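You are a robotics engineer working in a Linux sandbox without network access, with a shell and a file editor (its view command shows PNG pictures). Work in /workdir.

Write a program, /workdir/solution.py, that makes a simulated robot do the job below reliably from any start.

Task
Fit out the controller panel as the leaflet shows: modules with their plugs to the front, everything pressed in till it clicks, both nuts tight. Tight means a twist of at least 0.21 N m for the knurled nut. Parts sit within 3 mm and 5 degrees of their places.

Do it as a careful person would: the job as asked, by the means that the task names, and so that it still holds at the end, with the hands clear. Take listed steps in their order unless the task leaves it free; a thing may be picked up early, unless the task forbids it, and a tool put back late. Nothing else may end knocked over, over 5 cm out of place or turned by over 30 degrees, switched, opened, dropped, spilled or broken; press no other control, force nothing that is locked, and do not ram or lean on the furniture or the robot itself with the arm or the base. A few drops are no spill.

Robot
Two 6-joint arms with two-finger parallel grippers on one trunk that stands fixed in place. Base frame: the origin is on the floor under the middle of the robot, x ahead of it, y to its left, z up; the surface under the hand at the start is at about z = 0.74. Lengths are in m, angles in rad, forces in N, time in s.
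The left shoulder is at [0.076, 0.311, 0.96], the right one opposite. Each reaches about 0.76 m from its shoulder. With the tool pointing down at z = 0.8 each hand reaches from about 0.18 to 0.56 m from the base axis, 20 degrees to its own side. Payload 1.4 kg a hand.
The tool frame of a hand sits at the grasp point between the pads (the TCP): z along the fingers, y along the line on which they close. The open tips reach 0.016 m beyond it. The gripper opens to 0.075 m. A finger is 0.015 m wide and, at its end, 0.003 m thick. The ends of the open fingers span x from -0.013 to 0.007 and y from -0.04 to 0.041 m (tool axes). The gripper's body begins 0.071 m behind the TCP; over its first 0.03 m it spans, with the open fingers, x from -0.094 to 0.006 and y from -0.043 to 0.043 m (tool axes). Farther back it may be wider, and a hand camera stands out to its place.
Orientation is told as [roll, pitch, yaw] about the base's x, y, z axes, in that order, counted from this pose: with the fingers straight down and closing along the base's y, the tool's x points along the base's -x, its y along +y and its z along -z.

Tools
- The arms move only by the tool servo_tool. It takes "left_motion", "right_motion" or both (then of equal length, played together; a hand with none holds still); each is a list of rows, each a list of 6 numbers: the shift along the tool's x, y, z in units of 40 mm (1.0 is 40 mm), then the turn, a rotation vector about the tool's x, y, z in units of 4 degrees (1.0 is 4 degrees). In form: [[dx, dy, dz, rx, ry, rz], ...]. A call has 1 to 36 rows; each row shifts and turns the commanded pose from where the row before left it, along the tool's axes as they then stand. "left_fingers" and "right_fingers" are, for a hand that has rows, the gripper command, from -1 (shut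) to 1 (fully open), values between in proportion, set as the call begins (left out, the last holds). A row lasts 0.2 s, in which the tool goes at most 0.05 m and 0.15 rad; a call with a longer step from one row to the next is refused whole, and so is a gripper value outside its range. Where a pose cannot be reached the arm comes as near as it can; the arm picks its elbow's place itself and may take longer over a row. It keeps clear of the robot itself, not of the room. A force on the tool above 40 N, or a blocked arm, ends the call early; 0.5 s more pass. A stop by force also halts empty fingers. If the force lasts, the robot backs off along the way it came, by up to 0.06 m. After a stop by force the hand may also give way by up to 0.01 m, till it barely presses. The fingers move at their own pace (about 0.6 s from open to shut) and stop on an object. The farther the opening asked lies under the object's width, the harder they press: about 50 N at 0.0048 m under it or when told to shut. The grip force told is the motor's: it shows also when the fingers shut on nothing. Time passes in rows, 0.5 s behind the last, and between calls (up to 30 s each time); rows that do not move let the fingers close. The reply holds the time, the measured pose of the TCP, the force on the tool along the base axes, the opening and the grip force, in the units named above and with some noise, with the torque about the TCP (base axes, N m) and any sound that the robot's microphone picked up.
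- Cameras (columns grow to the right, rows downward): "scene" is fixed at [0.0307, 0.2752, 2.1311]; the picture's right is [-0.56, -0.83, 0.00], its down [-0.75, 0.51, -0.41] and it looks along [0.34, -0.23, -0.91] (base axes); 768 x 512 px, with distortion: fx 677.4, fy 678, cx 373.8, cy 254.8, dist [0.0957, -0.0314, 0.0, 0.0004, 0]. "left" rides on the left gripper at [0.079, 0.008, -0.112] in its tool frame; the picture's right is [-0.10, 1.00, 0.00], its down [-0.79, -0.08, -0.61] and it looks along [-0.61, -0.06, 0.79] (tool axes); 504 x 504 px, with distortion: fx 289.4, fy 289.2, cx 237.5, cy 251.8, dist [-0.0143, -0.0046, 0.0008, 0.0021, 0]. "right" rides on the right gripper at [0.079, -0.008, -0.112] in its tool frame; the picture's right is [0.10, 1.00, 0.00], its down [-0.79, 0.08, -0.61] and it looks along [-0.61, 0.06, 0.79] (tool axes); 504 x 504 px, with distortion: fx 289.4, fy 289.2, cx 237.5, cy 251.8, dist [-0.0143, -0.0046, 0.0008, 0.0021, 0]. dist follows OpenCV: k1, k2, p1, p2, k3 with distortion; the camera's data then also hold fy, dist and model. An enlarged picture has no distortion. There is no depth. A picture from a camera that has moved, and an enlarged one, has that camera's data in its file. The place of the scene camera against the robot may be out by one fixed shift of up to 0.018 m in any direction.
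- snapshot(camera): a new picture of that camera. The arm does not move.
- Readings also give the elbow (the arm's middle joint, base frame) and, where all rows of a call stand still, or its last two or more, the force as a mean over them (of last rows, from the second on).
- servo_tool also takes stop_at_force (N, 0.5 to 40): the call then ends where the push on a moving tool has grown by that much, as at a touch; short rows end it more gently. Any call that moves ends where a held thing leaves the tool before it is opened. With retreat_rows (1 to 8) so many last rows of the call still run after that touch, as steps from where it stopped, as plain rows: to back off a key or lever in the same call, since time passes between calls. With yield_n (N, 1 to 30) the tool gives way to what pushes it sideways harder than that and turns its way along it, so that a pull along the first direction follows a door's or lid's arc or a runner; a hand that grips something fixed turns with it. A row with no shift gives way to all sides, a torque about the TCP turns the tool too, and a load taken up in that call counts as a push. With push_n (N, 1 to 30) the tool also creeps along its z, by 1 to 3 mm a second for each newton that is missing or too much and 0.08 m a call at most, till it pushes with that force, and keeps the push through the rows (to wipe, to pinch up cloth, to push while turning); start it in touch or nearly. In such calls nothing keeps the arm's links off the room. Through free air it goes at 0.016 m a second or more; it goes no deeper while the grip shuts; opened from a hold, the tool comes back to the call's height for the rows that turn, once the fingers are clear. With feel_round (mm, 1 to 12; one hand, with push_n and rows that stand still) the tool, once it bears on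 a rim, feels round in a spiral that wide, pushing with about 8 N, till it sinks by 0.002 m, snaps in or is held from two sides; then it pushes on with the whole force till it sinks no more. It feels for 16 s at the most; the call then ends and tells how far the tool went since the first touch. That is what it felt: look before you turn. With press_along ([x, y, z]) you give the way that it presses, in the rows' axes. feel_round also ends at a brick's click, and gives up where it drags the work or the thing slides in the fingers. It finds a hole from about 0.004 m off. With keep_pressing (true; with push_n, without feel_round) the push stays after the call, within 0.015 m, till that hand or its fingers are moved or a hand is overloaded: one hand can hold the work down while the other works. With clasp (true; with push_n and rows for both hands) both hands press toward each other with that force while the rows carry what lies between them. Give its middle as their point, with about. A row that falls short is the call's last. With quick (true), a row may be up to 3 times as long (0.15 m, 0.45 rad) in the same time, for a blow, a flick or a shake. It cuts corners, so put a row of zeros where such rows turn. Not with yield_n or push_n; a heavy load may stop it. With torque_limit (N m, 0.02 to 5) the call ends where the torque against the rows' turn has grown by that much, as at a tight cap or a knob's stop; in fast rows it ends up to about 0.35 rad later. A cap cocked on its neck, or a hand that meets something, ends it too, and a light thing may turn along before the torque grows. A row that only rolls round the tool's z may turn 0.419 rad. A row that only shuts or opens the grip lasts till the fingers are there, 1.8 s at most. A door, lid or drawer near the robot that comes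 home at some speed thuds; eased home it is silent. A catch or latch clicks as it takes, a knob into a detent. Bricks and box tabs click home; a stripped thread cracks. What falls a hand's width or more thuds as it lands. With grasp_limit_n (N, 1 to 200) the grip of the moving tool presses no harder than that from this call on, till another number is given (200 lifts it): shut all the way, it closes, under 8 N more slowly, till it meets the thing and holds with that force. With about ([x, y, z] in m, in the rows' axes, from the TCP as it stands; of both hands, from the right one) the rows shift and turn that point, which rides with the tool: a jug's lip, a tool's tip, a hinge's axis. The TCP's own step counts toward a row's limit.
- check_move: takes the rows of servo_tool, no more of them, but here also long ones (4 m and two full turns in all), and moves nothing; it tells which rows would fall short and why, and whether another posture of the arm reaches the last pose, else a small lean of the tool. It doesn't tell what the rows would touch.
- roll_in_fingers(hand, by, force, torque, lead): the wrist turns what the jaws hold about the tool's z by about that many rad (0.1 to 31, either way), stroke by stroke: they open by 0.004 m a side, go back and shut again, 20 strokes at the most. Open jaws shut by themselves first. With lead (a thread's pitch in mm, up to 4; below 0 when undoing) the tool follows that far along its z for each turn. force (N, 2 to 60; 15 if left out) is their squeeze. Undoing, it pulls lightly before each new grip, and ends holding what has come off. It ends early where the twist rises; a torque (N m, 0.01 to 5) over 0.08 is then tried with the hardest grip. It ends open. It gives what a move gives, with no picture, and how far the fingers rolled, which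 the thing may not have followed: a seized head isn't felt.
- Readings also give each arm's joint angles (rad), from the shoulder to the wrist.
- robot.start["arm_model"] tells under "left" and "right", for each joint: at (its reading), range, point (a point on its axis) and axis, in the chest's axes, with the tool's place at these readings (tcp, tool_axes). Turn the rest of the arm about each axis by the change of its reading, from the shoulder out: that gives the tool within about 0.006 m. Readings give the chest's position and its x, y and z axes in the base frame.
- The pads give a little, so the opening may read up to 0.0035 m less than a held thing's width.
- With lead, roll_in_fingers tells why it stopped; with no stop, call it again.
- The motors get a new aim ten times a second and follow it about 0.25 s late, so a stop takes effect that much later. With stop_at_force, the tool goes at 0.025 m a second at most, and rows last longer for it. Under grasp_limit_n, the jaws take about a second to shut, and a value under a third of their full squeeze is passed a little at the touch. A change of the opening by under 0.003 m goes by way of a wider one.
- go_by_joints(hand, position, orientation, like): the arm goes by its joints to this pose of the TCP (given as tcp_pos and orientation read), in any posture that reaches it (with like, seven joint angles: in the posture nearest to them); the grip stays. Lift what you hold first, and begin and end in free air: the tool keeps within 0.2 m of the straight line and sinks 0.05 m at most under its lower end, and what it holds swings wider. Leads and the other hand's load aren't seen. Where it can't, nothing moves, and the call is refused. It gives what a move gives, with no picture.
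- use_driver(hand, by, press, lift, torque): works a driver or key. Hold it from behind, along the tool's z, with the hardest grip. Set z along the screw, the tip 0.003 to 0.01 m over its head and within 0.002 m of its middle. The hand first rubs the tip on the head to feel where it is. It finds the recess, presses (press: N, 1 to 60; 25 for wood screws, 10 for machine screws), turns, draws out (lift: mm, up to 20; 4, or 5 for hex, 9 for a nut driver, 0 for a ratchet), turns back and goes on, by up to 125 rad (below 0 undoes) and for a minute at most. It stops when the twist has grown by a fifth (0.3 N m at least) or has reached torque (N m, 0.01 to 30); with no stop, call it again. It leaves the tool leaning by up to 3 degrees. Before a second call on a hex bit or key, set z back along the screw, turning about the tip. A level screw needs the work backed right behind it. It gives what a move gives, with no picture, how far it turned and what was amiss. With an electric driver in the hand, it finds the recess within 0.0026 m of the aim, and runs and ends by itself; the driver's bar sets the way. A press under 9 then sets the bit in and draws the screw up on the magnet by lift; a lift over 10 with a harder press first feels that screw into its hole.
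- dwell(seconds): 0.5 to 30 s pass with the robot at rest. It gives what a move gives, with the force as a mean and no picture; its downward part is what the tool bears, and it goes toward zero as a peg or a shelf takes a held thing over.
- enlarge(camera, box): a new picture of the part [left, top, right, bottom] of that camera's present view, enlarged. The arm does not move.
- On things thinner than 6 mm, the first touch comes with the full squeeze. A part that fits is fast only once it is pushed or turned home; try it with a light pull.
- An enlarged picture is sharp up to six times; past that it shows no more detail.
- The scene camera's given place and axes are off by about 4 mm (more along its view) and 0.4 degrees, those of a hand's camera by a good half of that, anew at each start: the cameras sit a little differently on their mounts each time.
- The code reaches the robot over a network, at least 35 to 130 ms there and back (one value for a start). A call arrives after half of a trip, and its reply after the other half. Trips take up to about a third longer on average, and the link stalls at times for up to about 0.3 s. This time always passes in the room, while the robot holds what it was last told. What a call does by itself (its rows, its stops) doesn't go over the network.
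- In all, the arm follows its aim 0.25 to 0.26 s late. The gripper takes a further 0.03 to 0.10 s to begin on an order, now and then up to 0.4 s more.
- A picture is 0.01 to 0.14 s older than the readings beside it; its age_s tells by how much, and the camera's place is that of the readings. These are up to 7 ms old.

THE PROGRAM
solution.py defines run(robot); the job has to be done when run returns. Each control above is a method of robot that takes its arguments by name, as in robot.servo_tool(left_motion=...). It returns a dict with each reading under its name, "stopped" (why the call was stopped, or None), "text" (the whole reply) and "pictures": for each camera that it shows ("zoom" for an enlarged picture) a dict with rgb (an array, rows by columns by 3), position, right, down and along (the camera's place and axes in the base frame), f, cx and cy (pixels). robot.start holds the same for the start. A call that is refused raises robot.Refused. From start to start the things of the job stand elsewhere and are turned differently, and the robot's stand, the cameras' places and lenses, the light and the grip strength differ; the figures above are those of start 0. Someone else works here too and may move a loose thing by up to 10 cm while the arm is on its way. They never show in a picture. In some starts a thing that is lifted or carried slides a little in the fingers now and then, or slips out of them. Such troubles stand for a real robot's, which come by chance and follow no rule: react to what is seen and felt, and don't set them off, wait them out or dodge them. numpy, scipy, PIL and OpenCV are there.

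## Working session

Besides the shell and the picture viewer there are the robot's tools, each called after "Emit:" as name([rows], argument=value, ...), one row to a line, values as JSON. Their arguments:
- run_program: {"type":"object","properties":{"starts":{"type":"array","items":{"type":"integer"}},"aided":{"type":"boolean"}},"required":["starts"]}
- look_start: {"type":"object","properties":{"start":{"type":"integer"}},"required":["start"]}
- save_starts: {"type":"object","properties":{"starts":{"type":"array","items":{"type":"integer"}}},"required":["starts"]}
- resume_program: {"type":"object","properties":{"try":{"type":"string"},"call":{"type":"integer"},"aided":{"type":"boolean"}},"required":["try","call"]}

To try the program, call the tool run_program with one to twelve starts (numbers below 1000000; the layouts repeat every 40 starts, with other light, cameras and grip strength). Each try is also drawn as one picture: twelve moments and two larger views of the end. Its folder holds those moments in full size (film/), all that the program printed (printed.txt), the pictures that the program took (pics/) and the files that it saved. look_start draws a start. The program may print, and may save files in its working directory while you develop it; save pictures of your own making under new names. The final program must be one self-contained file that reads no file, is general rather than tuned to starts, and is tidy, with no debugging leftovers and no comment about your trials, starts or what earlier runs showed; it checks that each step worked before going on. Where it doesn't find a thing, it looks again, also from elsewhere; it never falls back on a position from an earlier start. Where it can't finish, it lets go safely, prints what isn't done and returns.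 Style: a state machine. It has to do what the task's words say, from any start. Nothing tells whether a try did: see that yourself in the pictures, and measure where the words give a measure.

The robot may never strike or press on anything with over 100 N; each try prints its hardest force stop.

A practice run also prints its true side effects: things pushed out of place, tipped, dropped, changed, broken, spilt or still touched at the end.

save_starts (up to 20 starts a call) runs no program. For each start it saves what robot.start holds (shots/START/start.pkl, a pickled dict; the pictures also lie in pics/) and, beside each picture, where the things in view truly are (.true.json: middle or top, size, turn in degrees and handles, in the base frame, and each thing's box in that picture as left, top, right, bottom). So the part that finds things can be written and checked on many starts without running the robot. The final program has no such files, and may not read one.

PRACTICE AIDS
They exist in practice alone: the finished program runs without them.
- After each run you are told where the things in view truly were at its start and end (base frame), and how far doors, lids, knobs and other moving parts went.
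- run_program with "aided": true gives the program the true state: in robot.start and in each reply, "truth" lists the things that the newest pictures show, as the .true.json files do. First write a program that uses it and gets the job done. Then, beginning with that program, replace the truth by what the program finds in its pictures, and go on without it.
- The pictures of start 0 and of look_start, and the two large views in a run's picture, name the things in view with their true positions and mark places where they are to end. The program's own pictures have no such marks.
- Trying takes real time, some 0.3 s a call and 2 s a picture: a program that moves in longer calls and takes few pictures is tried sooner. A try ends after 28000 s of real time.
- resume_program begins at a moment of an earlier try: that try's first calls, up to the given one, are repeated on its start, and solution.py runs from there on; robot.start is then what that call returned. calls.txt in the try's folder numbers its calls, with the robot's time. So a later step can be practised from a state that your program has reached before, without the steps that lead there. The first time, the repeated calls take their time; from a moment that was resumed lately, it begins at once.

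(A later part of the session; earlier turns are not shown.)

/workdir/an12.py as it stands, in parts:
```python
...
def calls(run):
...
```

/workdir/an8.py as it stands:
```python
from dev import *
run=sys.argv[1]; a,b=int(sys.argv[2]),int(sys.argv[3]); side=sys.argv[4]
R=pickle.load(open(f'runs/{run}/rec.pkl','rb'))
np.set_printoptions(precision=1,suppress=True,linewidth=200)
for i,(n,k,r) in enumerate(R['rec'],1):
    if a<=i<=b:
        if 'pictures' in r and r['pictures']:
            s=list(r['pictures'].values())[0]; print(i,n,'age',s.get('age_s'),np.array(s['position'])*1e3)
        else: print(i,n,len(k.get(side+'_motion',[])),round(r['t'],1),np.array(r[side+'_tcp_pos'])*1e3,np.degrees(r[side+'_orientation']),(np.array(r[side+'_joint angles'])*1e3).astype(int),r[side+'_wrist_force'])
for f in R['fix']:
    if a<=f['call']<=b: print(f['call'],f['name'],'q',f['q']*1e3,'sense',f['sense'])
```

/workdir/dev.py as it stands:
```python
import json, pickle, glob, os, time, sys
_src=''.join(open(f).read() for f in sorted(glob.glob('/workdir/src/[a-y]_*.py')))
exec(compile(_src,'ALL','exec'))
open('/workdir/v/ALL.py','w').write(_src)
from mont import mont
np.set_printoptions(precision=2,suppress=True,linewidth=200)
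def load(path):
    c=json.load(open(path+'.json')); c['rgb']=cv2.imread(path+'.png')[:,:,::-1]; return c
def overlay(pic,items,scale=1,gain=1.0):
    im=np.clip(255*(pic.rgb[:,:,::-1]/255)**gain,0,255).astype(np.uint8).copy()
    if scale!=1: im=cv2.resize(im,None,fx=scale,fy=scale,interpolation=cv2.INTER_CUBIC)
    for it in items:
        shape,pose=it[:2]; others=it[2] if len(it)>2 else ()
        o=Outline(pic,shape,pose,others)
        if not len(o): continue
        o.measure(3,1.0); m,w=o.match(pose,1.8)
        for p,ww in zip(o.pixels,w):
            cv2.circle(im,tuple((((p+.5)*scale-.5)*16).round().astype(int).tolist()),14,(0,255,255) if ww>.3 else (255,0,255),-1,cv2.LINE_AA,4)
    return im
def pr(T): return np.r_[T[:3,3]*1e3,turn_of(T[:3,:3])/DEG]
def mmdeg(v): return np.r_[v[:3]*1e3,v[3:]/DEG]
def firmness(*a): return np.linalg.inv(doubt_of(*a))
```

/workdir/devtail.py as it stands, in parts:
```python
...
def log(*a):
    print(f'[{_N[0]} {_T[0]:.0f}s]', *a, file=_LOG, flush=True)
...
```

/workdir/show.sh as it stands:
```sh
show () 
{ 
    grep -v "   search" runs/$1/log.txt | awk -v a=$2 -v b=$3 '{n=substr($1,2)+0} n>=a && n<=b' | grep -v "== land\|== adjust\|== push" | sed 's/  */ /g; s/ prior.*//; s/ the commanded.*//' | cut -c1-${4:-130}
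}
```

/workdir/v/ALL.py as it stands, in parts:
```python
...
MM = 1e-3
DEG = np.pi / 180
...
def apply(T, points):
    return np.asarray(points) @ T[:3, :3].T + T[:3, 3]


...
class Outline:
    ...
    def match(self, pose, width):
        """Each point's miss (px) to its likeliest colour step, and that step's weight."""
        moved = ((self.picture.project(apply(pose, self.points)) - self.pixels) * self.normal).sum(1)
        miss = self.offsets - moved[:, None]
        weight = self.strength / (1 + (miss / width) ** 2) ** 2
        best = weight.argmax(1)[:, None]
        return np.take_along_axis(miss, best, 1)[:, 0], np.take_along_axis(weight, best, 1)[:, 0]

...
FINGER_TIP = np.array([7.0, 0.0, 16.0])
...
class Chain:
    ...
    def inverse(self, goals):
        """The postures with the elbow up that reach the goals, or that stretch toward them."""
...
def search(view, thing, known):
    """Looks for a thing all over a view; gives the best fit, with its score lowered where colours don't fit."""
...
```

```bash
cd /workdir && cat > an16.py <<'EOF'
from an12 import *
import re
np.set_printoptions(precision=1,suppress=True,linewidth=220,formatter={'float':lambda v:f'{v:5.1f}'})
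for run in sorted(glob.glob('runs/013_start*')):
    C={c['i']:c for c in calls(run[5:])}
    L=open(run+'/log.txt').read().split('\n'); last=None
    for n,l in enumerate(L):
        m=re.match(r'\[(\d+) \d+s\]\s+off seat \[(.*)\]',l)
        if m: last=np.array(m[2].split(),float)
        m=re.match(r'\[(\d+) \d+s\] == press (\w+) module',l)
        if not m: continue
        blk=[]
        for l2 in L[n+1:]:
            blk.append(l2)
            if 'off seat' in l2 or 'TROUBLE' in l2 or '== press' in l2: break
        if 'off seat' not in blk[-1] or last is None or last[2]<3: continue
        after=np.array(re.search(r'\[([^\[]*)\]$',blk[-1])[1].split(),float)
        p=[int(re.match(r'\[(\d+)',b)[1]) for b in blk if 'pressed' in b]
        if not p: continue
        land=C[p[0]-1]; rel=C[p[-1]+1]; s=land['s']
        top=lambda o: np.array([o[0]+64*o[4]*DEG,o[1]-64*o[3]*DEG,o[2]])
        tip=lambda T: apply(T,FINGER_TIP*MM)*1e3
        st=re.search(r'step \[(.*?)\]',[b for b in blk if 'pressed' in b][0])[1]
        print(run[9:],m[2][:3],s[0],len(p),'top',top(last),'->',top(after),'hand: land-hover',tip(land['after'])-tip(land['before']),'press',tip(C[p[-1]]['after'])-tip(land['after']),'relax',tip(rel['after'])-tip(land['after']))
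        last=after
EOF
python an16.py
```

```text
start0 red r 2 top [  2.6  -5.3   4.8] -> [  2.2  -2.1  -1.3] hand: land-hover [ -5.4   3.7 -27.6] press [ -0.9   4.7  -5.6] relax [  2.9   0.3   2.1]
start11 whi l 2 top [  0.8  -7.8   4.2] -> [  0.6   5.2   1.1] hand: land-hover [ -2.0   3.0 -20.5] press [ -9.0   4.3  -8.6] relax [ -6.6   2.8  -3.2]
start11 yel l 1 top [  1.1  -7.5   4.2] -> [ -0.3  -1.1  -0.2] hand: land-hover [  4.4  -3.3 -16.6] press [ -6.4   5.5  -6.8] relax [ -3.3   4.6   1.2]
start11 blu r 2 top [  2.1  -8.0   3.8] -> [  5.4   2.7  -1.3] hand: land-hover [ -2.4   0.3 -20.7] press [ -9.8   6.4 -10.4] relax [ -7.5   4.4  -5.0]
start11 red r 2 top [  1.3  -5.9   5.2] -> [ -0.8   6.8   2.1] hand: land-hover [  2.1  -0.9 -14.6] press [ -7.1   7.4  -7.7] relax [ -5.1   6.9  -1.5]
start13 whi l 2 top [  2.4  -6.5   5.5] -> [  0.5   4.6   2.4] hand: land-hover [  2.0  -1.0 -23.4] press [ -0.2   0.1 -10.8] relax [  2.0  -0.7  -2.9]
start13 yel l 2 top [  1.0  -7.4   4.1] -> [  6.4   1.8   5.0] hand: land-hover [  4.2  -1.4 -18.2] press [ -0.8  -1.2  -6.8] relax [  0.7  -2.3   1.1]
start13 yel l 1 top [  6.4   1.8   5.0] -> [ -0.4  -0.1   0.1] hand: land-hover [  0.5   0.8 -16.8] press [ -6.4   0.9 -11.0] relax [ -5.0   3.5  -4.0]
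start13 blu r 1 top [  5.0  -1.1   5.6] -> [  3.5  -3.6  -1.8] hand: land-hover [ -5.5 -10.3 -31.5] press [ -4.6   0.9  -8.9] relax [  0.8  -1.7  -2.0]
start14 whi l 1 top [ -0.8  -6.6   5.4] -> [ -0.8  -0.5   1.1] hand: land-hover [ -2.2  -0.7 -14.1] press [ -6.8   5.4  -7.1] relax [ -5.7   2.0  -1.9]
start14 yel l 1 top [ -0.7  -5.6   5.4] -> [ -0.9  -1.9   0.7] hand: land-hover [  0.5   2.3 -24.6] press [ -1.0  10.4  -7.0] relax [  0.4   9.5  -2.0]
start14 blu r 2 top [ -1.6  -6.8   5.2] -> [ -1.6  -6.8   5.2] hand: land-hover [  1.3  -1.2 -14.3] press [ -3.6  -2.4  -7.5] relax [  0.3  -3.8  -1.3]
start2 yel l 1 top [ -0.3  -5.4   5.3] -> [ -0.3   0.0   0.4] hand: land-hover [ -1.3  -1.1 -18.1] press [  0.9   2.7 -10.6] relax [  3.5   4.6  -2.6]
start2 blu l 1 top [ -0.9  -6.6   5.5] -> [  0.2   2.4   0.8] hand: land-hover [ -3.3  -2.9 -23.9] press [ -7.0   0.6 -15.1] relax [ -4.8   1.0  -7.8]
start2 red r 1 top [  0.6  -4.9   4.2] -> [ -0.5   4.4   1.2] hand: land-hover [ -3.9  -1.9 -22.3] press [ -6.6   0.3  -7.6] relax [ -2.9   0.4  -2.4]
start3 whi l 1 top [  3.6  -8.5   6.0] -> [ -0.3   2.8   1.2] hand: land-hover [  1.8  -4.4 -15.9] press [ -6.2   5.4 -13.8] relax [ -4.1   4.4  -8.0]
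start3 yel l 1 top [ -0.8  -5.1   5.7] -> [  0.7   5.2   1.0] hand: land-hover [ -1.4  -4.2 -22.1] press [ -7.7   5.0 -14.8] relax [ -5.1   5.0 -10.2]
start3 red r 2 top [  1.9  -7.4   5.4] -> [  3.7  -2.1  -1.1] hand: land-hover [  0.6  -0.5 -18.2] press [ -6.3   3.2  -6.8] relax [ -2.4   0.3   0.6]
start5 whi l 2 top [  0.5  -6.7   4.9] -> [ -0.3   0.0   0.8] hand: land-hover [  0.8  -1.2 -16.2] press [ -4.9   7.6 -10.7] relax [ -1.9   6.0  -4.4]
start5 yel l 1 top [  0.5  -7.3   4.4] -> [  0.4   3.9   0.6] hand: land-hover [  1.1  -4.1 -23.6] press [ -4.9   9.8  -9.3] relax [ -0.4   9.3  -2.7]
start5 blu r 1 top [ -2.0   0.3   4.0] -> [ -0.2  -2.4   0.6] hand: land-hover [ -2.1   1.8 -22.6] press [ -3.6  -0.1  -7.9] relax [  0.3  -2.0  -0.7]
start5 red r 2 top [ -1.1  -3.1   5.2] -> [ -2.8  -1.7   1.9] hand: land-hover [  1.5   1.7 -19.2] press [ -2.6   3.8 -10.7] relax [  0.8   1.5  -3.2]
start7 whi l 1 top [ -0.2  -7.1   4.6] -> [ -0.6   2.2   1.1] hand: land-hover [  0.4   3.5 -13.9] press [ -0.6  -0.4  -9.2] relax [  2.2  -1.1  -3.6]
start8 whi l 2 top [  0.3  -6.6   4.9] -> [ -0.4   1.9   1.3] hand: land-hover [  1.4  -5.4 -21.8] press [ -7.1  -1.2 -14.1] relax [ -4.4  -1.0  -8.3]
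start8 yel l 2 top [  0.6  -6.6   3.8] -> [  0.7   2.3   0.4] hand: land-hover [  0.8  -3.9 -22.2] press [-10.8   1.9 -14.8] relax [ -8.4   1.1  -7.7]
start8 blu l 1 top [  0.6  -4.7   4.3] -> [  0.1   5.6   1.0] hand: land-hover [ -2.6  -2.7 -20.3] press [ -1.5   4.5  -9.0] relax [  2.9   5.1  -1.9]
start8 red l 2 top [  3.4  -6.9   3.6] -> [  2.0   7.8   2.8] hand: land-hover [  0.2  -2.1 -26.6] press [ -7.9  10.3 -16.0] relax [ -5.4  11.0  -9.3]
start9 blu r 2 top [  1.4  -7.7   5.0] -> [  5.7   2.6  -1.8] hand: land-hover [ -3.3  -1.2 -21.3] press [-10.9   5.6 -11.8] relax [ -6.7   3.2  -5.5]
```

```bash
cd /workdir && . ./show.sh; show 013_start9 52 130 170 | grep -v "== carry\|== approach\|== choose\|== plan\|fit#.*panel" | head -70; echo ......; show 013_start9 224 260 170 | grep -v "== carry\|== approach\|== choose\|== plan\|fit#.*panel" | head -40
```

```text
[52 78s] == check grey module
[53 78s] fit#22 grey module 0.98/157 d [-0.5 0. 0.6 0. -0.3 -0.1]
[53 78s] off seat [-0.5 0. 0.6 0. -0.3 -0.1]
[53 78s] == fitted grey module
[53 78s] left lean 70 from -6 to -0 tip [10. 0. 50.] skew 20 seat dz 6 cost 7.5
[55 81s] fit#23 white module 0.86/88 d [-0.7 3.4 -2.6 0.5 0.2 0.5]
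[55 81s] == pick white module
[57 83s] fit#24 white module 0.93/216 d [ 0.1 -1.2 -0.1 0. -0.1 -0.1]
[60 88s] TROUBLE the part slipped out of the fingers
[60 88s] == recover white module
[62 91s] == find white module
[73 96s] white module [802. 303. 740. -0. 0. -8.]
[73 96s] cpu 7s
[73 96s] == tour white module
[73 96s] white module [802. 303. 740. -0. 0. -8.]
[73 96s] left lean 70 from -8 to -0 tip [10. 0. 50.] skew 0 seat dz 6 cost 6.0
[75 109s] fit#25 white module 0.86/57 d [ 1.8 0.9 0.1 0.8 -0.4 -0. ]
[75 109s] == pick white module
[77 111s] fit#26 white module 0.98/154 d [-0. 0.3 0.8 -0.2 -0.2 -0.3]
[82 117s] fit#27 white module 0.95/152 d [-1.6 0. 0.1 -1.1 -2.7 -0.2]
[82 117s] opening 27.6 hold vs plan [ 1.2 -1. -0.2 -0.7 -2.8 -0.2]
[82 117s] NONE
[82 117s] == set_down white module
[84 124s] fit#28 white module 0.93/152 d [-0.1 -0.2 -0.1 0.1 0.9 -0.2]
[89 132s] left lean 40 from -90 to -0 tip [ 2. 0. 44.] skew 0 seat dz 6 cost 4.0
[91 135s] fit#29 white module 0.99/93 d [ 0. 3.3 6.9 -0.8 0.6 0.5]
[91 135s] == pick white module
[93 136s] fit#30 white module 0.99/183 d [ 1.1 0.8 -0. 0.1 -0.1 0.3]
[97 141s] fit#31 white module 0.31/194 d [-3. 12.7 -2.6 9.8 2.1 1.8]
[97 141s] fit#32 white module 0.19/164 d [-0.1 -4.1 -1.2 5. 0.3 0.1]
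[97 141s] opening 17.7 hold vs plan [ 0.5 0. -0.3 0. 0. 0. ]
[97 141s] left lean 40 to -0 tip [ 1. 0. 44.] skew 0 seat dz 6 cost 2.3
[97 141s] == hover white module
[98 143s] >> servo_tool stopped in row 1 (left hand): the held thing left the tool;
[98 143s] TROUBLE the part slipped out of the fingers
[98 143s] == recover white module
[101 146s] == find white module
[112 152s] white module [ 363. -233. 740. 0. 0. -90.]
[112 152s] cpu 6s
[112 152s] == tour white module
[112 152s] white module [ 363. -233. 740. 0. 0. -90.]
[112 152s] left lean 40 from -90 to -0 tip [ 2. 0. 44.] skew 0 seat dz 6 cost 4.0
[114 165s] fit#33 white module 0.99/87 d [-3.6 -3.7 0.3 -0.5 0.4 0.4]
[114 165s] == pick white module
[116 167s] fit#34 white module 0.99/180 d [-0.5 0.2 -0.3 0.2 0.1 0.1]
[120 172s] fit#35 white module 0.98/177 d [ 0.1 0.2 -0.4 -0.5 -0.5 0.2]
[120 172s] opening 27.6 hold vs plan [ 3.7 0.6 1.8 0.5 -0.5 0.2]
[120 172s] NONE
[120 172s] == set_down white module
[122 175s] fit#36 white module 0.98/177 d [ 0.1 0. 0. -0. -0.5 0.2]
[127 183s] left lean 40 from -90 to -0 tip [ 2. 0. 44.] skew 0 seat dz 6 cost 4.0
[129 185s] fit#37 white module 0.99/86 d [-0.6 0.3 -1.2 0.1 0.2 -0.3]
[129 185s] == pick white module
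......
[224 326s] fit#75 blue module 0.77/83 d [ 1.2 -0.9 -1.8 -3.1 4. -0.7]
[224 326s] off seat [ 1.2 -0.9 -1.8 -3.1 4. -0.7]
[224 326s] == fitted blue module
[225 332s] left lean 55 from -11 to -0 tip [ 6. 0. 47.] skew 0 seat dz 6 cost 4.9
[227 336s] fit#76 red module 0.96/92 d [ 0.9 0.5 -3.9 0.5 -0.3 -0.8]
[227 336s] == pick red module
[229 338s] fit#77 red module 0.83/179 d [ 0.3 -0. 0.3 -0.1 -0.8 -0. ]
[233 343s] fit#78 red module 1.00/147 d [-0.3 -0. 0. 0.8 -0.9 0.1]
[233 343s] opening 27.6 hold vs plan [ 1.2 0.9 1.3 0.9 -0.7 0.1]
[233 343s] NONE
[233 343s] == set_down red module
[235 348s] fit#79 red module 1.00/150 d [ 0. -0.1 -0. 0.9 0.1 0.1]
[241 362s] right lean 40 from -0 to -0 tip [ 2. 0. 44.] skew 0 seat dz 6 cost 4.0
[243 366s] fit#80 red module 0.95/88 d [ 1.5 3. -2.6 -0.2 0.1 -0.2]
[243 366s] == pick red module
[245 367s] fit#81 red module 0.96/181 d [ 0.3 0. -0.3 -0. 0.2 0.1]
[249 372s] fit#82 red module 0.81/179 d [-0.5 0.1 1.3 -0.6 -0.4 -0.1]
[249 372s] opening 27.6 hold vs plan [ 0.2 -0.6 1.7 -0.6 -0.4 -0.1]
[249 372s] NONE
[249 372s] == set_down red module
[251 375s] fit#83 red module 0.83/175 d [ 0.3 0.1 -0.2 -0.6 0.2 -0.1]
[256 383s] right lean 40 from -0 to -0 tip [ 2. 0. 44.] skew 0 seat dz 6 cost 4.0
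[258 385s] fit#84 red module 0.96/86 d [-0.2 -0.2 0.1 -0.2 -0.1 -0.2]
[258 385s] == pick red module
[260 387s] fit#85 red module 0.94/180 d [ 0. 0.1 -0.1 0. 0.2 0. ]
```

```bash
cd /workdir && python seq.py '(white|yellow) module' 013_start0 | cut -c1-300;  python seq.py '(yellow) module' 013_start7 013_start13| cut -c1-300; python seq.py '(blue|red) module' 013_start14 013_start13 | cut -c1-300
```

```text
start0 white module : 
   pick@51 (L61 to -0 seat dz 6) hov . PUSH@64 l59/7.0N off[0.9 -0.3 4.6 5.9 2.4 -0. ] 
    PRESS@70 !blk 
    PRESS@77 !blk 
    PRESS@84 SNAP !blk 
    PRESS@91 !blk 
    PRESS@98 !blk 
    PRESS@105 !blk 
   pick@114 set_down 
   pick@129 (L46 to 0 seat dz 6) hov . PUSH@141 l46/7.0N off[-0.3 0.3 5.8 5.1 -0.8 -0. ] 
   pick@150 set_down GIVEUP
start0 yellow module : 
   pick@168 (L50 to -0 seat dz 0) hov . PUSH@180 SNAP !blk (L50 to -0 seat dz 0) hov . PUSH@190 !blk (L45 to -0 seat dz 0) hov . PUSH@200 SNAP !blk (L42 to -0 seat dz 0) hov . back_off@210 hov . . . . . PUSH@226 l48/15.4N l46/15.4N off[20.2 -27.9 170. -10.1 -13.9 -0.9] look_around@234 find look_arou
   pick@306 set_down look_around@321 
   pick@325 set_down 
   pick@340 set_down 
   pick@355 (L50 to -0 seat dz 0) hov . PUSH@367 !blk GIVEUP set_down
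start7 yellow module : 
   pick@100 set_down 
   pick@115 (L50 to 0 seat dz 6) hov . PUSH@127 l51/7.0N off[0.8 -0.5 4.8 5.3 -0.1 0.2] 
    PRESS@133 !blk 
    PRESS@140 !blk 
    PRESS@147 !blk 
    PRESS@154 !blk 
    PRESS@161 !blk 
    PRESS@168 !blk 
   pick@178 (R71 to 76 seat dz 0) hov . . . . back_off@196 hov . back_off@204 set_down GIVEUP
start13 yellow module : 
   pick@88 (L45 to 0 seat dz 6) hov . PUSH@100 l45/7.0N off[0.9 -0.6 4.1 6.1 0.1 -0.1] 
    PRESS@106 !blk 
    PRESS@113 !blk 
    PRESS@120 !blk 
    PRESS@127 l61/15.1N !blk 
    PRESS@135 l61/15.1N l61/15.1N off[-0.3 0. 5. -1.6 6. -0.6] 
    PRESS@143 SNAP l61/15.3N off[-0.5 -0.3 0.1 -0.2 0.1 -0.2] fitted
start14 blue module : 
   pick@155 set_down 
   pick@171 (R45 to -0 seat dz 6) hov . . . . . . . PUSH@195 r49/7.0N off[0.2 0.2 5.2 6.3 -1.6 -0.1] 
    PRESS@201 !left 
    PRESS@205 r55/13.3N !blk 
    PRESS@213 r55/13.4N !blk 
    PRESS@221 r55/13.4N r54/13.4N off[0.2 0.2 5.2 6.3 -1.6 -0.1] look_around@229 find find 
   pick@283 set_down look_around@298 GIVEUP
start14 red module : 
   pick@305 (L54 to -0 seat dz 0) hov . . PUSH@319 !blk (L54 to -0 seat dz 0) hov . PUSH@329 !blk (L54 to -0 seat dz 0) hov . PUSH@339 !blk (L54 to -0 seat dz 0) hov . PUSH@349 !blk (L54 to -0 seat dz 0) hov . PUSH@359 SNAP !blk (L53 to -0 seat dz 0) hov . PUSH@369 SNAP !blk (L50 to -0 seat dz 0) ho
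start13 blue module : 
   pick@152 (L44 to 0 seat dz 6) hov !blk (L44 to 0 seat dz 6) hov back_off@165 hov . back_off@173 set_down 
   pick@187 (R70 to 90 seat dz 0) hov . PUSH@199 r70/14.2N r70/14.2N . PUSH@205 r71/14.2N r70/14.2N off[-0.4 0. 5.6 1. 4.8 0.4] 
    PRESS@213 SNAP r55/14.0N off[-0.4 -0.2 -1.8 3. 3.5 -1. ] fitted
start13 red module : look_around@223 
   pick@229 set_down 
   pick@247 (R40 to 0 seat dz 6) hov . PUSH@259 r41/7.0N off[-1.3 -4. 1.4 -0. 0.7 -1.4] 
    PRESS@265 r60/15.5N !blk 
    PRESS@273 r60/15.5N r60/15.5N off[-1.5 -3.2 1.3 -0.1 0.1 -1.1] 
    PRESS@281 r60/15.4N r60/15.4N off[-1.4 -2.9 -0.4 1.1 2.1 -0.2] fitted
```

```bash
cd /workdir && python seq.py '(bar|nut)' 013 | cut -c1-330
```

```text
start0 steel bar : 
   pick@1150 (R54 to 90 seat dz 8) hov . . PUSH@1166 r54/6.0N off[-0.9 -0.2 2.8 1.9 -0. 0.2] 
    PRESS@1172 l25/8.0N l25/8.0N off[1.5 0.9 1.1 0.9 -1. -0.4] fitted
start0 brass nut : 
   pick@1184 set_down 
   pick@1201 (L20 to 5 seat dz 7) hov . . . PUSH@1218 l20/5.0N reach_nut@1223 s s s s s s s s s s s tighten !blk !blk !blk !blk reach_nut@1287 s s !left reach_nut@1301 s s s tighten fitted 
   pick@1331 set_down 
   pick@1348 set_down 
   pick@1365 set_down 
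   pick@1382 set_down 
   pick@1399 (R30 to -0 seat dz 7) hov . PUSH@1412 r30/5.0N reach_nut@1417 s s s s s s s s s s s s s s s s s s s tighten
start2 steel bar : 
   pick@542 (R56 to 90 seat dz 8) hov . . PUSH@556 r55/6.0N off[-0.6 -0. -0.4 0.2 -1.2 0. ] fitted
start2 brass nut : 
   pick@564 set_down 
   pick@581 (L20 to 0 seat dz 7) hov . PUSH@594 l20/5.0N reach_nut@599 s s s s s s s s s s s s s s s s tighten fitted 
   pick@668 (R30 to 6 seat dz 7) hov . PUSH@681 r30/5.0N reach_nut@686 s s s s s s s s s s s s s s s s s s s tighten fitted
start3 steel bar : 
   pick@754 (R45 to 89 seat dz 8) hov . PUSH@767 r44/6.0N off[0.7 -0.1 0.1 0. 0.7 0.1] fitted
start3 brass nut : 
   pick@775 set_down 
   pick@792 (L20 to 1 seat dz 7) hov . . . PUSH@809 l20/5.0N reach_nut@814 s s s s s s s s s s s s s s s s !left reach_nut@868 s s tighten fitted 
   pick@889 (R25 to 13 seat dz 7) hov . PUSH@902 r24/5.0N reach_nut@907 s s s s s s s s s s s s s s s s s s s tighten fitted
start5 steel bar : 
   pick@478 (R50 to 89 seat dz 8) hov !blk (R50 to 89 seat dz 8) hov . . PUSH@500 r54/6.0N r55/6.0N . . . PUSH@510 r54/6.0N r55/6.0N . PUSH@516 r56/6.0N r57/6.0N . PUSH@522 r56/6.0N r57/6.0N . PUSH@528 r55/6.0N r56/6.0N back_off@532 hov . . . . . . . PUSH@552 r53/6.0N r54/6.0N . back_off@558 set_down !F40 set_down !F40 set_down 
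   pick@604 look_around@606
start5 steel bar : GIVEUP
start5 brass nut : 
   pick@612 set_down 
   pick@629 (L20 to -0 seat dz 7) hov . . . . PUSH@648 l20/5.0N reach_nut@653 s s s s s s s s s s s s s s s s tighten fitted find 
   pick@726 (R21 to 36 seat dz 7) hov . . PUSH@741 r20/5.0N reach_nut@746 s s s s s s s s s s s s s s s s s s !left reach_nut@808 s !left reach_nut@817 s s s !left reach_nut@832 s s s tighten fitted
start7 steel bar : 
   pick@714 (R57 to 90 seat dz 8) hov . PUSH@727 r56/6.0N off[-0.5 1. 0.3 0.1 0. 0.8] fitted
start7 brass nut : 
   pick@735 set_down 
   pick@752 (L19 to -5 seat dz 7) hov . . PUSH@767 l19/5.0N reach_nut@772 s s s s s s s s s s s s s s s s tighten fitted 
   pick@834 (R25 to 30 seat dz 7) hov . . . PUSH@851 r24/5.0N reach_nut@856 s s s s s s s s s s s s s s s s s s s s s tighten fitted
start8 steel bar : 
   pick@453 (R57 to 89 seat dz 8) hov . PUSH@465 r56/6.0N off[0.1 0.7 0.2 0. 0.1 0.1] fitted
start8 brass nut : 
   pick@474 (L40 to -63 seat dz 7) hov . . . PUSH@491 l39/5.0N reach_nut@496 s s s s s s s s s s s s s s s s s s !left reach_nut@562 s s s !left reach_nut@579 s s !left reach_nut@596 s !left reach_nut@605 s s tighten s tighten fitted 
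   pick@660 (R25 to 26 seat dz 7) hov . PUSH@673 r25/5.0N reach_nut@678 s s s s s s s s s s s s s s s s s s s tighten fitted
start9 steel bar : 
   pick@552 look_around@559 
   pick@563 set_down look_around@581 
   pick@585 (R50 to 90 seat dz 8) hov back_off@594 hov . . . . PUSH@608 r55/6.0N off[-1.1 0.5 0.9 0.9 0.3 0.2] fitted
start9 brass nut : 
   pick@616 set_down 
   pick@633 (L19 to -4 seat dz 7) hov . . . . . . . PUSH@658 l19/5.0N reach_nut@663 s s s s s s s s s s s s s s s s s tighten fitted 
   pick@735 look_around@737 
   pick@741 look_around@743 
   pick@747 look_around@749 
   pick@753 look_around@755 
   pick@759 look_around@761 
   pick@765 look_around@767 
   pick@771 look_around@773 
   pick@777 (R25 to 34 seat dz 7) hov . PUSH@790 r21/5.0N reach_nut@795 look_around@798 GIVEUP
start11 steel bar : 
   pick@644 (R54 to 90 seat dz 8) hov !slip find 
   pick@668 (R55 to 89 seat dz 0) hov . . PUSH@683 r55/6.0N off[0.1 0.1 -0. 0.1 0.3 -0.3] fitted
start11 brass nut : 
   pick@691 set_down 
   pick@709 (L20 to 0 seat dz 7) hov . PUSH@722 l20/5.0N reach_nut@727 s s s s s s s s s s s s s s s s s tighten fitted 
   pick@795 set_down 
   pick@811 set_down 
   pick@827 set_down 
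   pick@843 set_down 
   pick@860 set_down 
   pick@877 set_down 
   pick@894 set_down 
   pick@911 set_down GIVEUP
start13 steel bar : 
   pick@1047 look_around@1054 
   pick@1058 (R50 to 90 seat dz 8) hov back_off@1067 hov set_down look_around@1080 
   pick@1086 look_around@1093 find look_around@1108 GIVEUP
start13 brass nut : 
   pick@1116 look_around@1118 
   pick@1122 set_down 
   pick@1139 (L20 to 2 seat dz 7) hov . . . . . . PUSH@1162 l20/5.0N reach_nut@1167 s s s s s s s s s s s s s s s tighten fitted 
   pick@1230 (R25 to 31 seat dz 7) hov . . PUSH@1245 r25/5.0N reach_nut@1250 s s s s s s s s s s s s s s s s s s s tighten fitted
start14 steel bar : 
   pick@780 (R57 to 89 seat dz 8) hov . . . . . PUSH@800 r55/6.0N off[-0.9 -1.2 0.6 -0.8 0.4 0. ] fitted
start14 brass nut : 
   pick@808 set_down 
   pick@826 (L21 to -1 seat dz 7) hov . . . PUSH@843 l21/5.0N reach_nut@848 s s s s s s s s s s s s tighten s tighten s tighten fitted 
   pick@966 set_down 
   pick@982 set_down 
   pick@998 set_down 
   pick@1015 set_down 
   pick@1032 set_down 
   pick@1048 set_down 
   pick@1064 set_down 
   pick@1081 set_down GIVEUP
```

```bash
cd /workdir && . ./show.sh; show 013_start11 792 830 150 | grep -v "== carry\|== approach\|== choose\|== plan\|fit#.*panel" | head -24; echo ......; show 013_start14 963 1000 150 | grep -v "== carry\|== approach\|== choose\|== plan\|fit#.*panel" | head -24; echo .....;  show 013_start9 732 745 150 | grep -v "== carry\|== approach\|== choose\|== plan\|fit#.*panel" | head -14; show 013_start9 777 804 150 | grep -v "== carry\|== approach\|== choose\|== plan\|fit#.*panel"
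```

```text
[792 1392s] == fitted brass nut
[793 1396s] right lean 55 from 16 to 75 tip [4. 1. 2.] skew 0 stand [ 360. -240. 740. 0. 0. 60.] cost 6.1
[795 1401s] fit#399 brass nut 0.86/52 d [-0.4 -2.6 -1.9 -0.2 0.3 -0.9]
[795 1401s] == pick brass nut
[797 1402s] fit#400 brass nut 0.61/140 d [ 0.1 -0.3 -0.3 -0. -0.1 1.6]
[802 1409s] fit#401 brass nut 0.78/73 d [ 2. 0.8 -0.7 -0.4 0.3 0. ]
[802 1409s] opening 25.2 hold vs plan [ 1.8 0.5 0.9 -0.3 0.4 15. ]
[802 1409s] NONE
[802 1409s] == set_down brass nut
[804 1412s] fit#402 brass nut 0.79/73 d [-0.1 0.1 0. -0.2 0. 0. ]
[809 1420s] right lean 55 from 17 to 75 tip [4. 1. 2.] skew 0 stand [ 360. -240. 740. 0. 0. 60.] cost 6.0
[811 1423s] fit#403 brass nut 0.87/51 d [-1.6 -1.3 0.1 0. 0.1 0. ]
[811 1423s] == pick brass nut
[813 1424s] fit#404 brass nut 0.69/138 d [ 4. 1.1 -1.1 -0. -0.5 -0.7]
[818 1431s] fit#405 brass nut 0.75/81 d [-3.6 -0.9 1. 0.8 0.7 -4.1]
[818 1431s] opening 26.2 hold vs plan [-4.8 -1.1 1.5 0.9 0.7 -4.1]
[818 1431s] NONE
[818 1431s] == set_down brass nut
[820 1434s] fit#406 brass nut 0.78/78 d [-0. -0.1 0. -0.1 -0. -1.5]
[825 1443s] right lean 55 from 2 to 60 tip [ 4. -0. 2.] skew 0 stand [ 360. -240. 740. 0. 0. 60.] cost 6.2
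[827 1446s] fit#407 brass nut 0.81/53 d [-0.5 -0.7 0.4 0. 0.1 -0.2]
[827 1446s] == pick brass nut
[829 1448s] fit#408 brass nut 0.57/136 d [ 1.8 0.9 -1.1 -0.1 0.2 -0.3]
......
[963 1635s] == fitted brass nut
[964 1639s] right lean 55 from 29 to 30 tip [4. 2. 2.] skew 0 stand [ 360. -120. 740. 0. 0. 0.] cost 5.3
[966 1644s] fit#435 brass nut 0.67/48 d [-0. -2.5 -1.8 -0.1 -0. -0.5]
[966 1644s] == pick brass nut
[968 1646s] fit#436 brass nut 0.67/137 d [ 3. 1.5 -1. 0.2 0. 7.8]
[973 1653s] fit#437 brass nut 0.83/105 d [-1.3 -0.8 0.7 0.1 0.3 0. ]
[973 1653s] opening 25.0 hold vs plan [-1.6 -0.6 1.2 0.2 0.2 30. ]
[973 1653s] NONE
[973 1653s] == set_down brass nut
[975 1657s] fit#438 brass nut 0.83/106 d [-0.5 -0.1 -0. 0.2 0.1 -0. ]
[980 1665s] right lean 55 from 22 to 15 tip [4. 1. 2.] skew 0 stand [ 360. -120. 740. 0. 0. 0.] cost 5.3
[982 1668s] fit#439 brass nut 0.83/60 d [-1.5 -0.6 0.5 0.2 0.2 -0.2]
[982 1668s] == pick brass nut
[984 1670s] fit#440 brass nut 0.72/138 d [ 3.7 2.1 -1.3 0.1 -0.3 0.7]
[989 1676s] fit#441 brass nut 0.86/111 d [-3.2 -1.2 0.5 0.5 1.1 -0. ]
[989 1676s] opening 26.4 hold vs plan [-4.4 -0.8 1.1 0.6 1.1 -0. ]
[989 1676s] NONE
[989 1676s] == set_down brass nut
[991 1679s] fit#442 brass nut 0.86/111 d [-0. -0.3 0. 0.1 -0.1 1.3]
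[996 1688s] right lean 55 from 22 to 15 tip [4. 1. 2.] skew 0 stand [ 360. -120. 740. 0. 0. 0.] cost 5.4
[998 1690s] fit#443 brass nut 0.81/56 d [-1.5 -1.2 0.4 0.1 0.1 -0.2]
[998 1690s] == pick brass nut
[1000 1692s] fit#444 brass nut 0.70/139 d [ 4.4 1.4 -0.7 -0.6 -0.1 -0.6]
.....
[732 1214s] == fitted brass nut
[733 1218s] right lean 30 from -4 to -0 tip [-2. -0. 2.] skew 0 seat dz 7 cost 0.6
[735 1222s] fit#326 brass nut 0.92/49 d [ 1.6 -1.5 0.1 -0.1 -0.1 -0.2]
[735 1222s] == pick brass nut
[737 1224s] fit#327 brass nut 0.00/0 d [-0. 0. 0. 0. 0. 0.]
[737 1224s] == look_around brass nut
[739 1227s] brass nut [ 444. -257. 740. 0. 0. -0.]
[739 1227s] right lean 30 from -0 to -0 tip [-2. -0. 2.] skew 0 seat dz 7 cost 0.6
[741 1231s] fit#329 brass nut 0.91/53 d [ 1.2 0.1 -0.1 0. 0. 0.2]
[741 1231s] == pick brass nut
[743 1233s] fit#330 brass nut 0.00/0 d [0. 0. 0. 0. 0. 0.]
[743 1233s] == look_around brass nut
[745 1236s] brass nut [ 445. -257. 740. 0. 0. -6.]
[745 1236s] right lean 30 from -6 to -0 tip [-2. -0. 2.] skew 0 seat dz 7 cost 0.6
[777 1283s] fit#347 brass nut 0.91/61 d [ 0.9 -0.3 -0.1 0. 0.1 0.4]
[777 1283s] == pick brass nut
[779 1284s] fit#348 brass nut 1.00/50 d [-0.7 0.3 1. -0.2 0.1 9.2]
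[784 1291s] fit#349 brass nut 0.93/123 d [-0.5 0. -0.5 -0. 0.4 -4.5]
[784 1291s] opening 26.4 hold vs plan [-4. 1.1 1.3 0.1 0.4 -4.5]
[784 1291s] right lean 25 to 34 tip [ 1. -0. 1.] skew 0 seat dz 7 cost 0.4
[784 1291s] == hover brass nut
[786 1294s] fit#350 brass nut 0.98/48 d [-0.1 -0.3 0. 0.1 0.4 0. ]
[788 1296s] fit#353 brass nut 0.99/114 d [-0. 0.2 0.1 -0.1 -0.1 0.5]
[790 1300s] fit#355 brass nut 0.98/108 d [ 0. 0. -0. -0.1 0. 0.2]
[790 1300s] in place [-23.1 -17.4 -1.5 -2.6 3.3 0. ]
[790 1300s] miss [-23.1 -17.4 -17.4 -2.6 3.3 -0.4] F [-4.2 -2.3 0.2]
[791 1302s] pressed r lean 21 asked 5.0 step [-0. -0. -6.9] got [83.9 54.3 7.6] moved [-1.2 -1. -2.5 -0.3 0.3 -0.1]
[792 1302s] fit#357 brass nut 0.98/104 d [ 0. 0. -0. 0.1 -0.1 0.1]
[792 1302s] in place [-24.4 -18.1 -3. -2.8 3.6 -0. ]
[792 1302s] read [-25.3 -17.6 -3.6 -2.6 3.9 0. ] hardest 16.8
[792 1302s] == let_go brass nut
[795 1306s] == reach_nut brass nut
[798 1315s] fit#359 brass nut 0.28/156 d [-0.3 1.2 5.5 -0.4 -0.8 0. ]
[798 1315s] height 0.86 start err [ 7.7 4.6 31.6 1.2 0.6 -0.7]
[798 1315s] == look_around brass nut
[800 1319s] brass nut [473. -52. 740. 0. 0. -6.]
[800 1319s] == finish brass nut
[800 1319s] !!!! GIVING UP on brass nut
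[802 1322s] == finish brass nut
```

```bash
cd /workdir && . ./show.sh; show 013_start5 476 503 170 | grep -v "== carry\|== approach\|== choose\|== plan" | head -40; python an8.py 013_start5 484 492 right | cut -c1-200; cat ov.py
```

```text
[476 739s] fit#265 panel 0.98/521 d [-0.5 1.9 0.5 0. -0.2 0.1]
[476 739s] fit#266 red fuse 1.00/74 d [-0. 0.1 -0.3 0.1 0.6 -0. ]
[476 739s] off seat [-0. 0.1 -0.3 0.1 0.6 -0. ]
[476 739s] == fitted red fuse
[476 739s] right lean 50 from 63 to 90 tip [ 3. 0. -5.] skew 30 seat dz 8 cost 5.5
[478 744s] fit#267 steel bar 0.97/152 d [ 3.8 -0.8 1.5 0.8 -1.1 0.4]
[478 744s] == pick steel bar
[480 746s] fit#268 steel bar 0.98/182 d [-1.5 -0.8 -1.2 0.1 0.2 -0. ]
[482 747s] fit#269 steel bar 0.95/167 d [ 0.7 0.7 1.1 -0.3 0.1 -0.2]
[488 755s] fit#270 steel bar 0.86/179 d [-0. -0.1 -0.8 -0.4 -0.7 0.7]
[488 755s] opening 21.3 hold vs plan [ 0.5 -0.1 4. -0.8 0.1 0.7]
[488 755s] right lean 50 to 89 tip [ 2. 0. -9.] skew 0 seat dz 8 cost 2.3
[488 755s] == hover steel bar
[489 759s] >> servo_tool stopped in row 16 (right hand): the arm was blocked;
[489 759s] TROUBLE stopped in row 16 (right hand): the arm was blocked;
[489 759s] == recover steel bar
[492 762s] right lean 50 to 89 tip [ 2. 0. -9.] skew 0 seat dz 8 cost 2.3
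[492 762s] == hover steel bar
[494 764s] fit#271 steel bar 0.65/49 d [-0.6 -1.5 2.5 -3.4 -0.7 -0.9]
[494 764s] fit#272 panel 0.79/604 d [ 2.3 -0.9 -1.7 0.1 -0.4 -0.2]
[496 767s] fit#273 panel 0.82/615 d [ 0.9 -1.3 -0.1 0.1 -0. 0.1]
[496 767s] fit#274 steel bar 0.76/62 d [-0.7 -0.1 -0.4 0.6 -0. -1.3]
[498 770s] fit#275 panel 0.66/380 d [-1.7 0.7 -1.3 0.1 0.3 0.3]
[498 770s] fit#276 steel bar 0.59/93 d [-0.4 -0.3 0.6 -1. 0.7 -0.9]
[498 770s] in place [ 1.2 1.7 22.1 -0.5 -0. 0.6]
[498 770s] miss [ 1.2 1.7 -1.8 -0.5 -0. 0.6] F [-5.9 -2. 0.9]
[500 774s] fit#277 panel 0.65/418 d [-1.6 0.1 -2.5 0.1 0.4 0.1]
[500 774s] fit#278 steel bar 0.59/98 d [-0.5 -0.1 -0.1 0. 1.2 -1.1]
[500 774s] in place [ 0.4 1.5 20.4 -0.2 0.3 0. ]
[500 774s] miss [ 0.4 1.5 -3.5 -0.2 0.3 0. ] F [-0.8 0.8 1.7]
[501 777s] pressed r lean 54 asked 6.0 step [ -0. -0. -21.9] got [46.7 22.8 -5.9] moved [-2. 1.3 -7.2 1. 0.4 -0.2]
[502 777s] fit#279 panel 0.57/343 d [-2.9 1.9 -3.8 -0.2 0.5 0.1]
[502 777s] fit#280 steel bar 0.77/107 d [-0.7 1. -0.2 0.2 0.6 -1.5]
[502 777s] in place [-0.4 2. 14.3 1.3 0. -0.6]
[503 781s] pressed r lean 55 asked 6.0 step [ -0. -0. -21.9] got [38.3 18.7 -6. ] moved [-0.3 0.7 -0.3 0.2 0.3 0.2]
484 servo_tool 5 750.3 [ 667.5 -255.2  759.2] [ -3.3 -49.3  64.3] [ -70 1344    0  677  644  822 -974] [-9.5, 1.3, 0.9]
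485 servo_tool 2 751.3 [ 667.6 -255.4  758.1] [ -3.1 -49.2  64. ] [ -70 1351    0  667  651  824 -972] [-2.8, 0.4, 3.7]
486 servo_tool 4 753.1 [ 662.7 -253.9  757.7] [ -0.9 -49.3  62.5] [ -70 1351    0  665  674  812 -970] [0.4, -1.1, 3.8]
487 servo_tool 5 754.8 [ 659.4 -253.6  796.8] [  0.6 -48.5  61.3] [ -68 1299    0  606  805  817 -970] [0.0, 0.4, -1.7]
488 enlarge age 0.044 [ 601.8 -377.3  811. ]
489 servo_tool 17 758.6 [549.3 -65.9 850.2] [  0.3 -28.6  70.3] [ 387  974    0  922  901 1203 -777] [-5.9, -2.1, 0.4]
490 servo_tool 1 759.4 [564.9 -61.8 873.8] [ -3.3 -32.   71.8] [ 382  949    0  894  873 1194 -773] [4.7, 1.1, 4.7]
491 servo_tool 4 760.8 [566.9 -66.3 887.2] [ -5.2 -31.2  72. ] [ 384  929    0  880  894 1227 -770] [-1.9, -0.5, -1.7]
492 go_by_joints 0 761.6 [561.2 -60.7 894.5] [ -3.6 -31.7  71.9] [ 389  930    0  848  935 1204 -766] [2.7, 0.9, -0.1]
"""ov.py RUN look1 look2 ... : overlays of logged fits; 'c12' shows the picture of call 12"""
from dev import *
def rec(run): return pickle.load(open(f'/workdir/runs/{run}/rec.pkl','rb'))
_M={}
def shot(run,call):
    if run not in _M:
        calls=[i+1 for i,(n,k,r) in enumerate(rec(run)['rec']) if r.get('pictures')]
        files=sorted((f for f in glob.glob(f'/workdir/runs/{run}/pics/*.png') if '/000_' not in f),key=lambda f:int(os.path.basename(f).split('_')[0]))
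        _M[run]=dict(zip(calls[::-1],files[::-1]))
    return load(_M[run][call][:-4])
def mk(solids,edges=()):
    s=Shape();s.solids=list(solids);s.edges=list(edges);return s
def look(run,R,i):
    L=R['looks'][i]
    return [Picture(shot(run,c),T,g) for c,T,g in L['pics']],mk(*L['shape']),[(mk(s),T,k) for s,T,k in L['others']],L
if __name__=='__main__':
    ims=[];cols=4;scale=.75
    for a in sys.argv[1:]:
        if '_' in a: run=a;R=rec(run)
        elif a[0]=='s': scale=float(a[1:])
        elif a[0]=='n': cols=int(a[1:])
        elif a[0]=='c':
            im=(255*(shot(run,int(a[1:]))['rgb'][:,:,::-1]/255)**.75).astype(np.uint8).copy();cv2.putText(im,a,(5,20),0,.7,(255,255,255),2);ims.append(im)
        else:
            pics,S,O,L=look(run,R,int(a))
            for p in pics:
                im=overlay(p,[(S,L['pose'],O)],gain=.75);cv2.putText(im,f"{a} {L['name']} {L['score']:.2f}",(5,20),0,.7,(255,255,255),2);ims.append(im)
    mont(ims,min(cols,len(ims)),'/workdir/v/a.png',scale)
```

```bash
cd /workdir && . ./show.sh; grep "fit#35[0-7]" runs/013_start9/log.txt | cut -c1-220; python an8.py 013_start9 783 792 right | cut -c1-200; python ov.py 013_start9 326 327 348 351 354 355 s.6 n3
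```

```text
[786 1294s]    fit#350 brass nut 0.98/48 d [-0.1 -0.3  0.   0.1  0.4  0. ] prior [1.9 1.7 2.  4.  4.  4. ] post [1.  0.8 0.8 1.1 1.1 4. ] 0.0s
[786 1294s]    fit#351 panel 0.89/700 d [ 1.1  0.2 -0.9  0.  -0.1  0.2] prior [4.5 4.1 3.8 0.7 0.7 0.7] post [0.2 0.1 0.2 0.1 0.1 0.1] 0.1s
[788 1296s]    fit#352 panel 0.92/401 d [ 0.2 -0.2 -0.1  0.  -0.  -0.1] prior [0.8 0.8 0.8 0.2 0.2 0.2] post [0.1 0.1 0.2 0.1 0.1 0. ] 0.1s
[788 1296s]    fit#353 brass nut 0.99/114 d [-0.   0.2  0.1 -0.1 -0.1  0.5] prior [1.2 1.4 1.  2.  2.  2. ] post [0.3 0.2 0.3 0.3 0.3 1.7] 0.0s
[790 1300s]    fit#354 panel 0.93/289 d [-1.1  0.9  0.3  0.2  0.3  0.5] prior [2.  2.  2.  0.6 0.6 0.6] post [0.1 0.1 0.2 0.1 0.1 0.1] 0.1s
[790 1300s]    fit#355 brass nut 0.98/108 d [ 0.   0.  -0.  -0.1  0.   0.2] prior [1.2 1.4 1.  2.  2.  2. ] post [0.3 0.3 0.3 0.3 0.3 1.8] 0.0s
[792 1302s]    fit#356 panel 0.93/293 d [-1.   0.6 -0.6  0.2  0.3  0.3] prior [2.  2.  2.  0.6 0.6 0.6] post [0.1 0.1 0.2 0.1 0.1 0.1] 0.1s
[792 1302s]    fit#357 brass nut 0.98/104 d [ 0.   0.  -0.   0.1 -0.1  0.1] prior [1.2 1.4 1.  2.  2.  2. ] post [0.3 0.3 0.3 0.4 0.3 1.8] 0.0s
783 servo_tool 5 1290.9 [ 421.  -246.   802.7] [ -0.2 -24.9  -2.8] [ 168  372    0 2161  185 1665  197] [0.1, 0.1, -2.6]
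784 enlarge age 0.092 [ 301.9 -247.6  870.5]
785 servo_tool 14 1294.4 [503.3  -3.1 876.5] [ -1.9 -25.6  37.4] [ 597  848    0 1052  794 1580  -51] [-4.2, -3.6, -0.6]
786 snapshot age 0.114 [410.6 -79.3 942.9]
787 servo_tool 6 1296.4 [510.7 -10.7 855.4] [ -1.1 -24.8  36.9] [ 572  887    0 1063  759 1560  -65] [-5.8, -3.8, -1.4]
788 enlarge age 0.11 [418.9 -87.  923.5]
789 servo_tool 11 1299.7 [505.8 -11.9 819.6] [ -0.2 -22.2  36.1] [ 572  949    0 1084  723 1553  -52] [-4.2, -2.3, 0.2]
790 enlarge age 0.106 [416.3 -85.8 892.5]
791 servo_tool 6 1301.7 [504.1 -12.3 817.1] [ -0.2 -21.8  36.1] [ 574  953    0 1084  726 1553  -52] [-3.3, -2.2, 3.5]
792 enlarge age 0.095 [415.4 -86.2 891.1]
786 panel q [ 596.9  846.3 1055.3  792.  1579.6  -50.5] sense [ 1.  1. -1.  1. -1. -1.]
788 panel q [ 572.5  886.5 1063.3  758.6 1559.8  -64.9] sense [-1.  1.  1. -1. -1. -1.]
```

View /workdir/v/a.png

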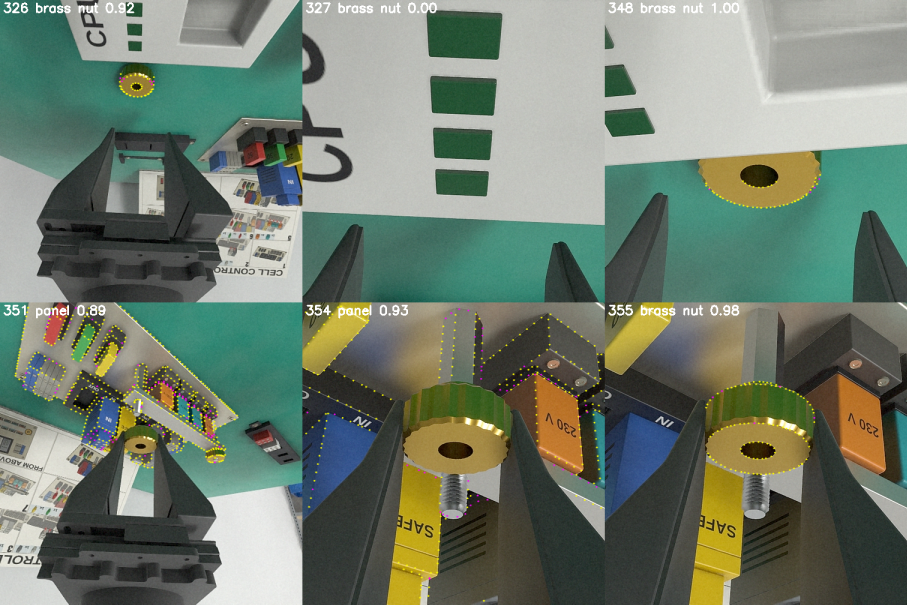

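```bash
cd /workdir && cat > an17.py <<'EOF'
from an12 import *
np.set_printoptions(precision=0,suppress=True,linewidth=220)
run=sys.argv[1];a,b=map(int,sys.argv[2:4])
for c in calls(run):
    if a<=c['i']<=b:
        ch=c['ch']; print(c['i'],c['s'][0],len(c['seq'])-1,'cmd',c['seq'][-1][:3,3]*1e3,'act',c['after'][:3,3]*1e3,'aim',ch.inverse(c['seq'][-1])*1e3,'aim-q',(ch.inverse(c['seq'][-1])-ch.inverse(c['after']))*1e3,[l[:150] for l in c['r']['text'].split('\n') if not l.startswith(('t:','left_','right_','chest','left j','right j','stops so'))])
print(ch.low,ch.high,round(ch.straight,3))
EOF
python an17.py 013_start9 777 793; python an17.py 013_start3 895 903
```

```text
778 r 4 cmd [ 432. -242.  784.] act [ 430. -243.  777.] aim [ 179.  498. 2039.  266. 1721.  371.] aim-q [  -6.   29. -107.  159.  -19.    2.] []
780 r 10 cmd [ 430. -244.  764.] act [ 430. -244.  758.] aim [ 162.  540. 2077.  168. 1651.  205.] aim-q [ -6.  20. -93. 152. -16.   5.] []
781 r 2 cmd [ 420. -245.  758.] act [ 429. -244.  757.] aim [ 162.  552. 2084.  186. 1646.  206.] aim-q [ -7.  28. -89. 173. -20.   6.] []
782 r 4 cmd [ 420. -245.  758.] act [ 429. -245.  757.] aim [ 162.  552. 2084.  186. 1646.  206.] aim-q [ -5.  28. -91. 174. -21.   8.] []
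783 r 5 cmd [ 435. -243.  822.] act [ 421. -246.  803.] aim [ 162.  393. 2018.  347. 1650.  206.] aim-q [  -5.   22. -143.  162.  -14.    9.] []
785 r 14 cmd [515.   2. 882.] act [503.  -3. 876.] aim [ 577. 1014.  710. 1030. 1529.  -56.] aim-q [ -19.  168. -345.  238.  -51.   -6.] []
787 r 6 cmd [526.  -9. 860.] act [511. -11. 855.] aim [ 546. 1034.  762.  960. 1515.  -70.] aim-q [ -26.  148. -302.  201.  -45.   -5.] []
789 r 11 cmd [511.  -9. 820.] act [506. -12. 820.] aim [ 558. 1077.  827.  921. 1507.  -45.] aim-q [ -14.  129. -257.  199.  -45.    9.] []
791 r 6 cmd [504. -12. 803.] act [504. -12. 817.] aim [ 558. 1096.  853.  912. 1504.  -43.] aim-q [ -16.  144. -233.  187.  -50.    9.] []
793 r 2 cmd [502. -21. 826.] act [491. -23. 810.] aim [ 551. 1005.  936.  899. 1524.  -51.] aim-q [ -20.   80. -220.  176.  -34.    2.] []
[-3. -2.  0. -2.  0. -2.] [3. 2. 3. 2. 3. 2.] 0.24
895 r 5 cmd [ 619. -390.  820.] act [ 615. -390.  801.] aim [-168.  993. 1028.  618. 1495. -174.] aim-q [  4. -33.  -6.  12.  10.   4.] []
897 r 17 cmd [522.  10. 878.] act [526.   8. 872.] aim [ 610.  935.  898.  841. 1726.  344.] aim-q [  8. -18.  12.   2.   9.  14.] []
899 r 4 cmd [518.  17. 871.] act [519.  11. 856.] aim [ 623.  909.  980.  759. 1716.  346.] aim-q [  8. -32.   6.  -6.  -2.   5.] []
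901 r 11 cmd [508.  12. 826.] act [519.  13. 836.] aim [ 615.  969. 1027.  725. 1681.  331.] aim-q [  6.  10.  10.  23. -10.   5.] []
903 r 6 cmd [502.   7. 809.] act [519.  13. 833.] aim [ 615.  988. 1052.  716. 1680.  330.] aim-q [ 8. 27. 28. 25. -9.  5.] []
[-3. -2.  0. -2.  0. -2.] [3. 2. 3. 2. 3. 2.] 0.24
```

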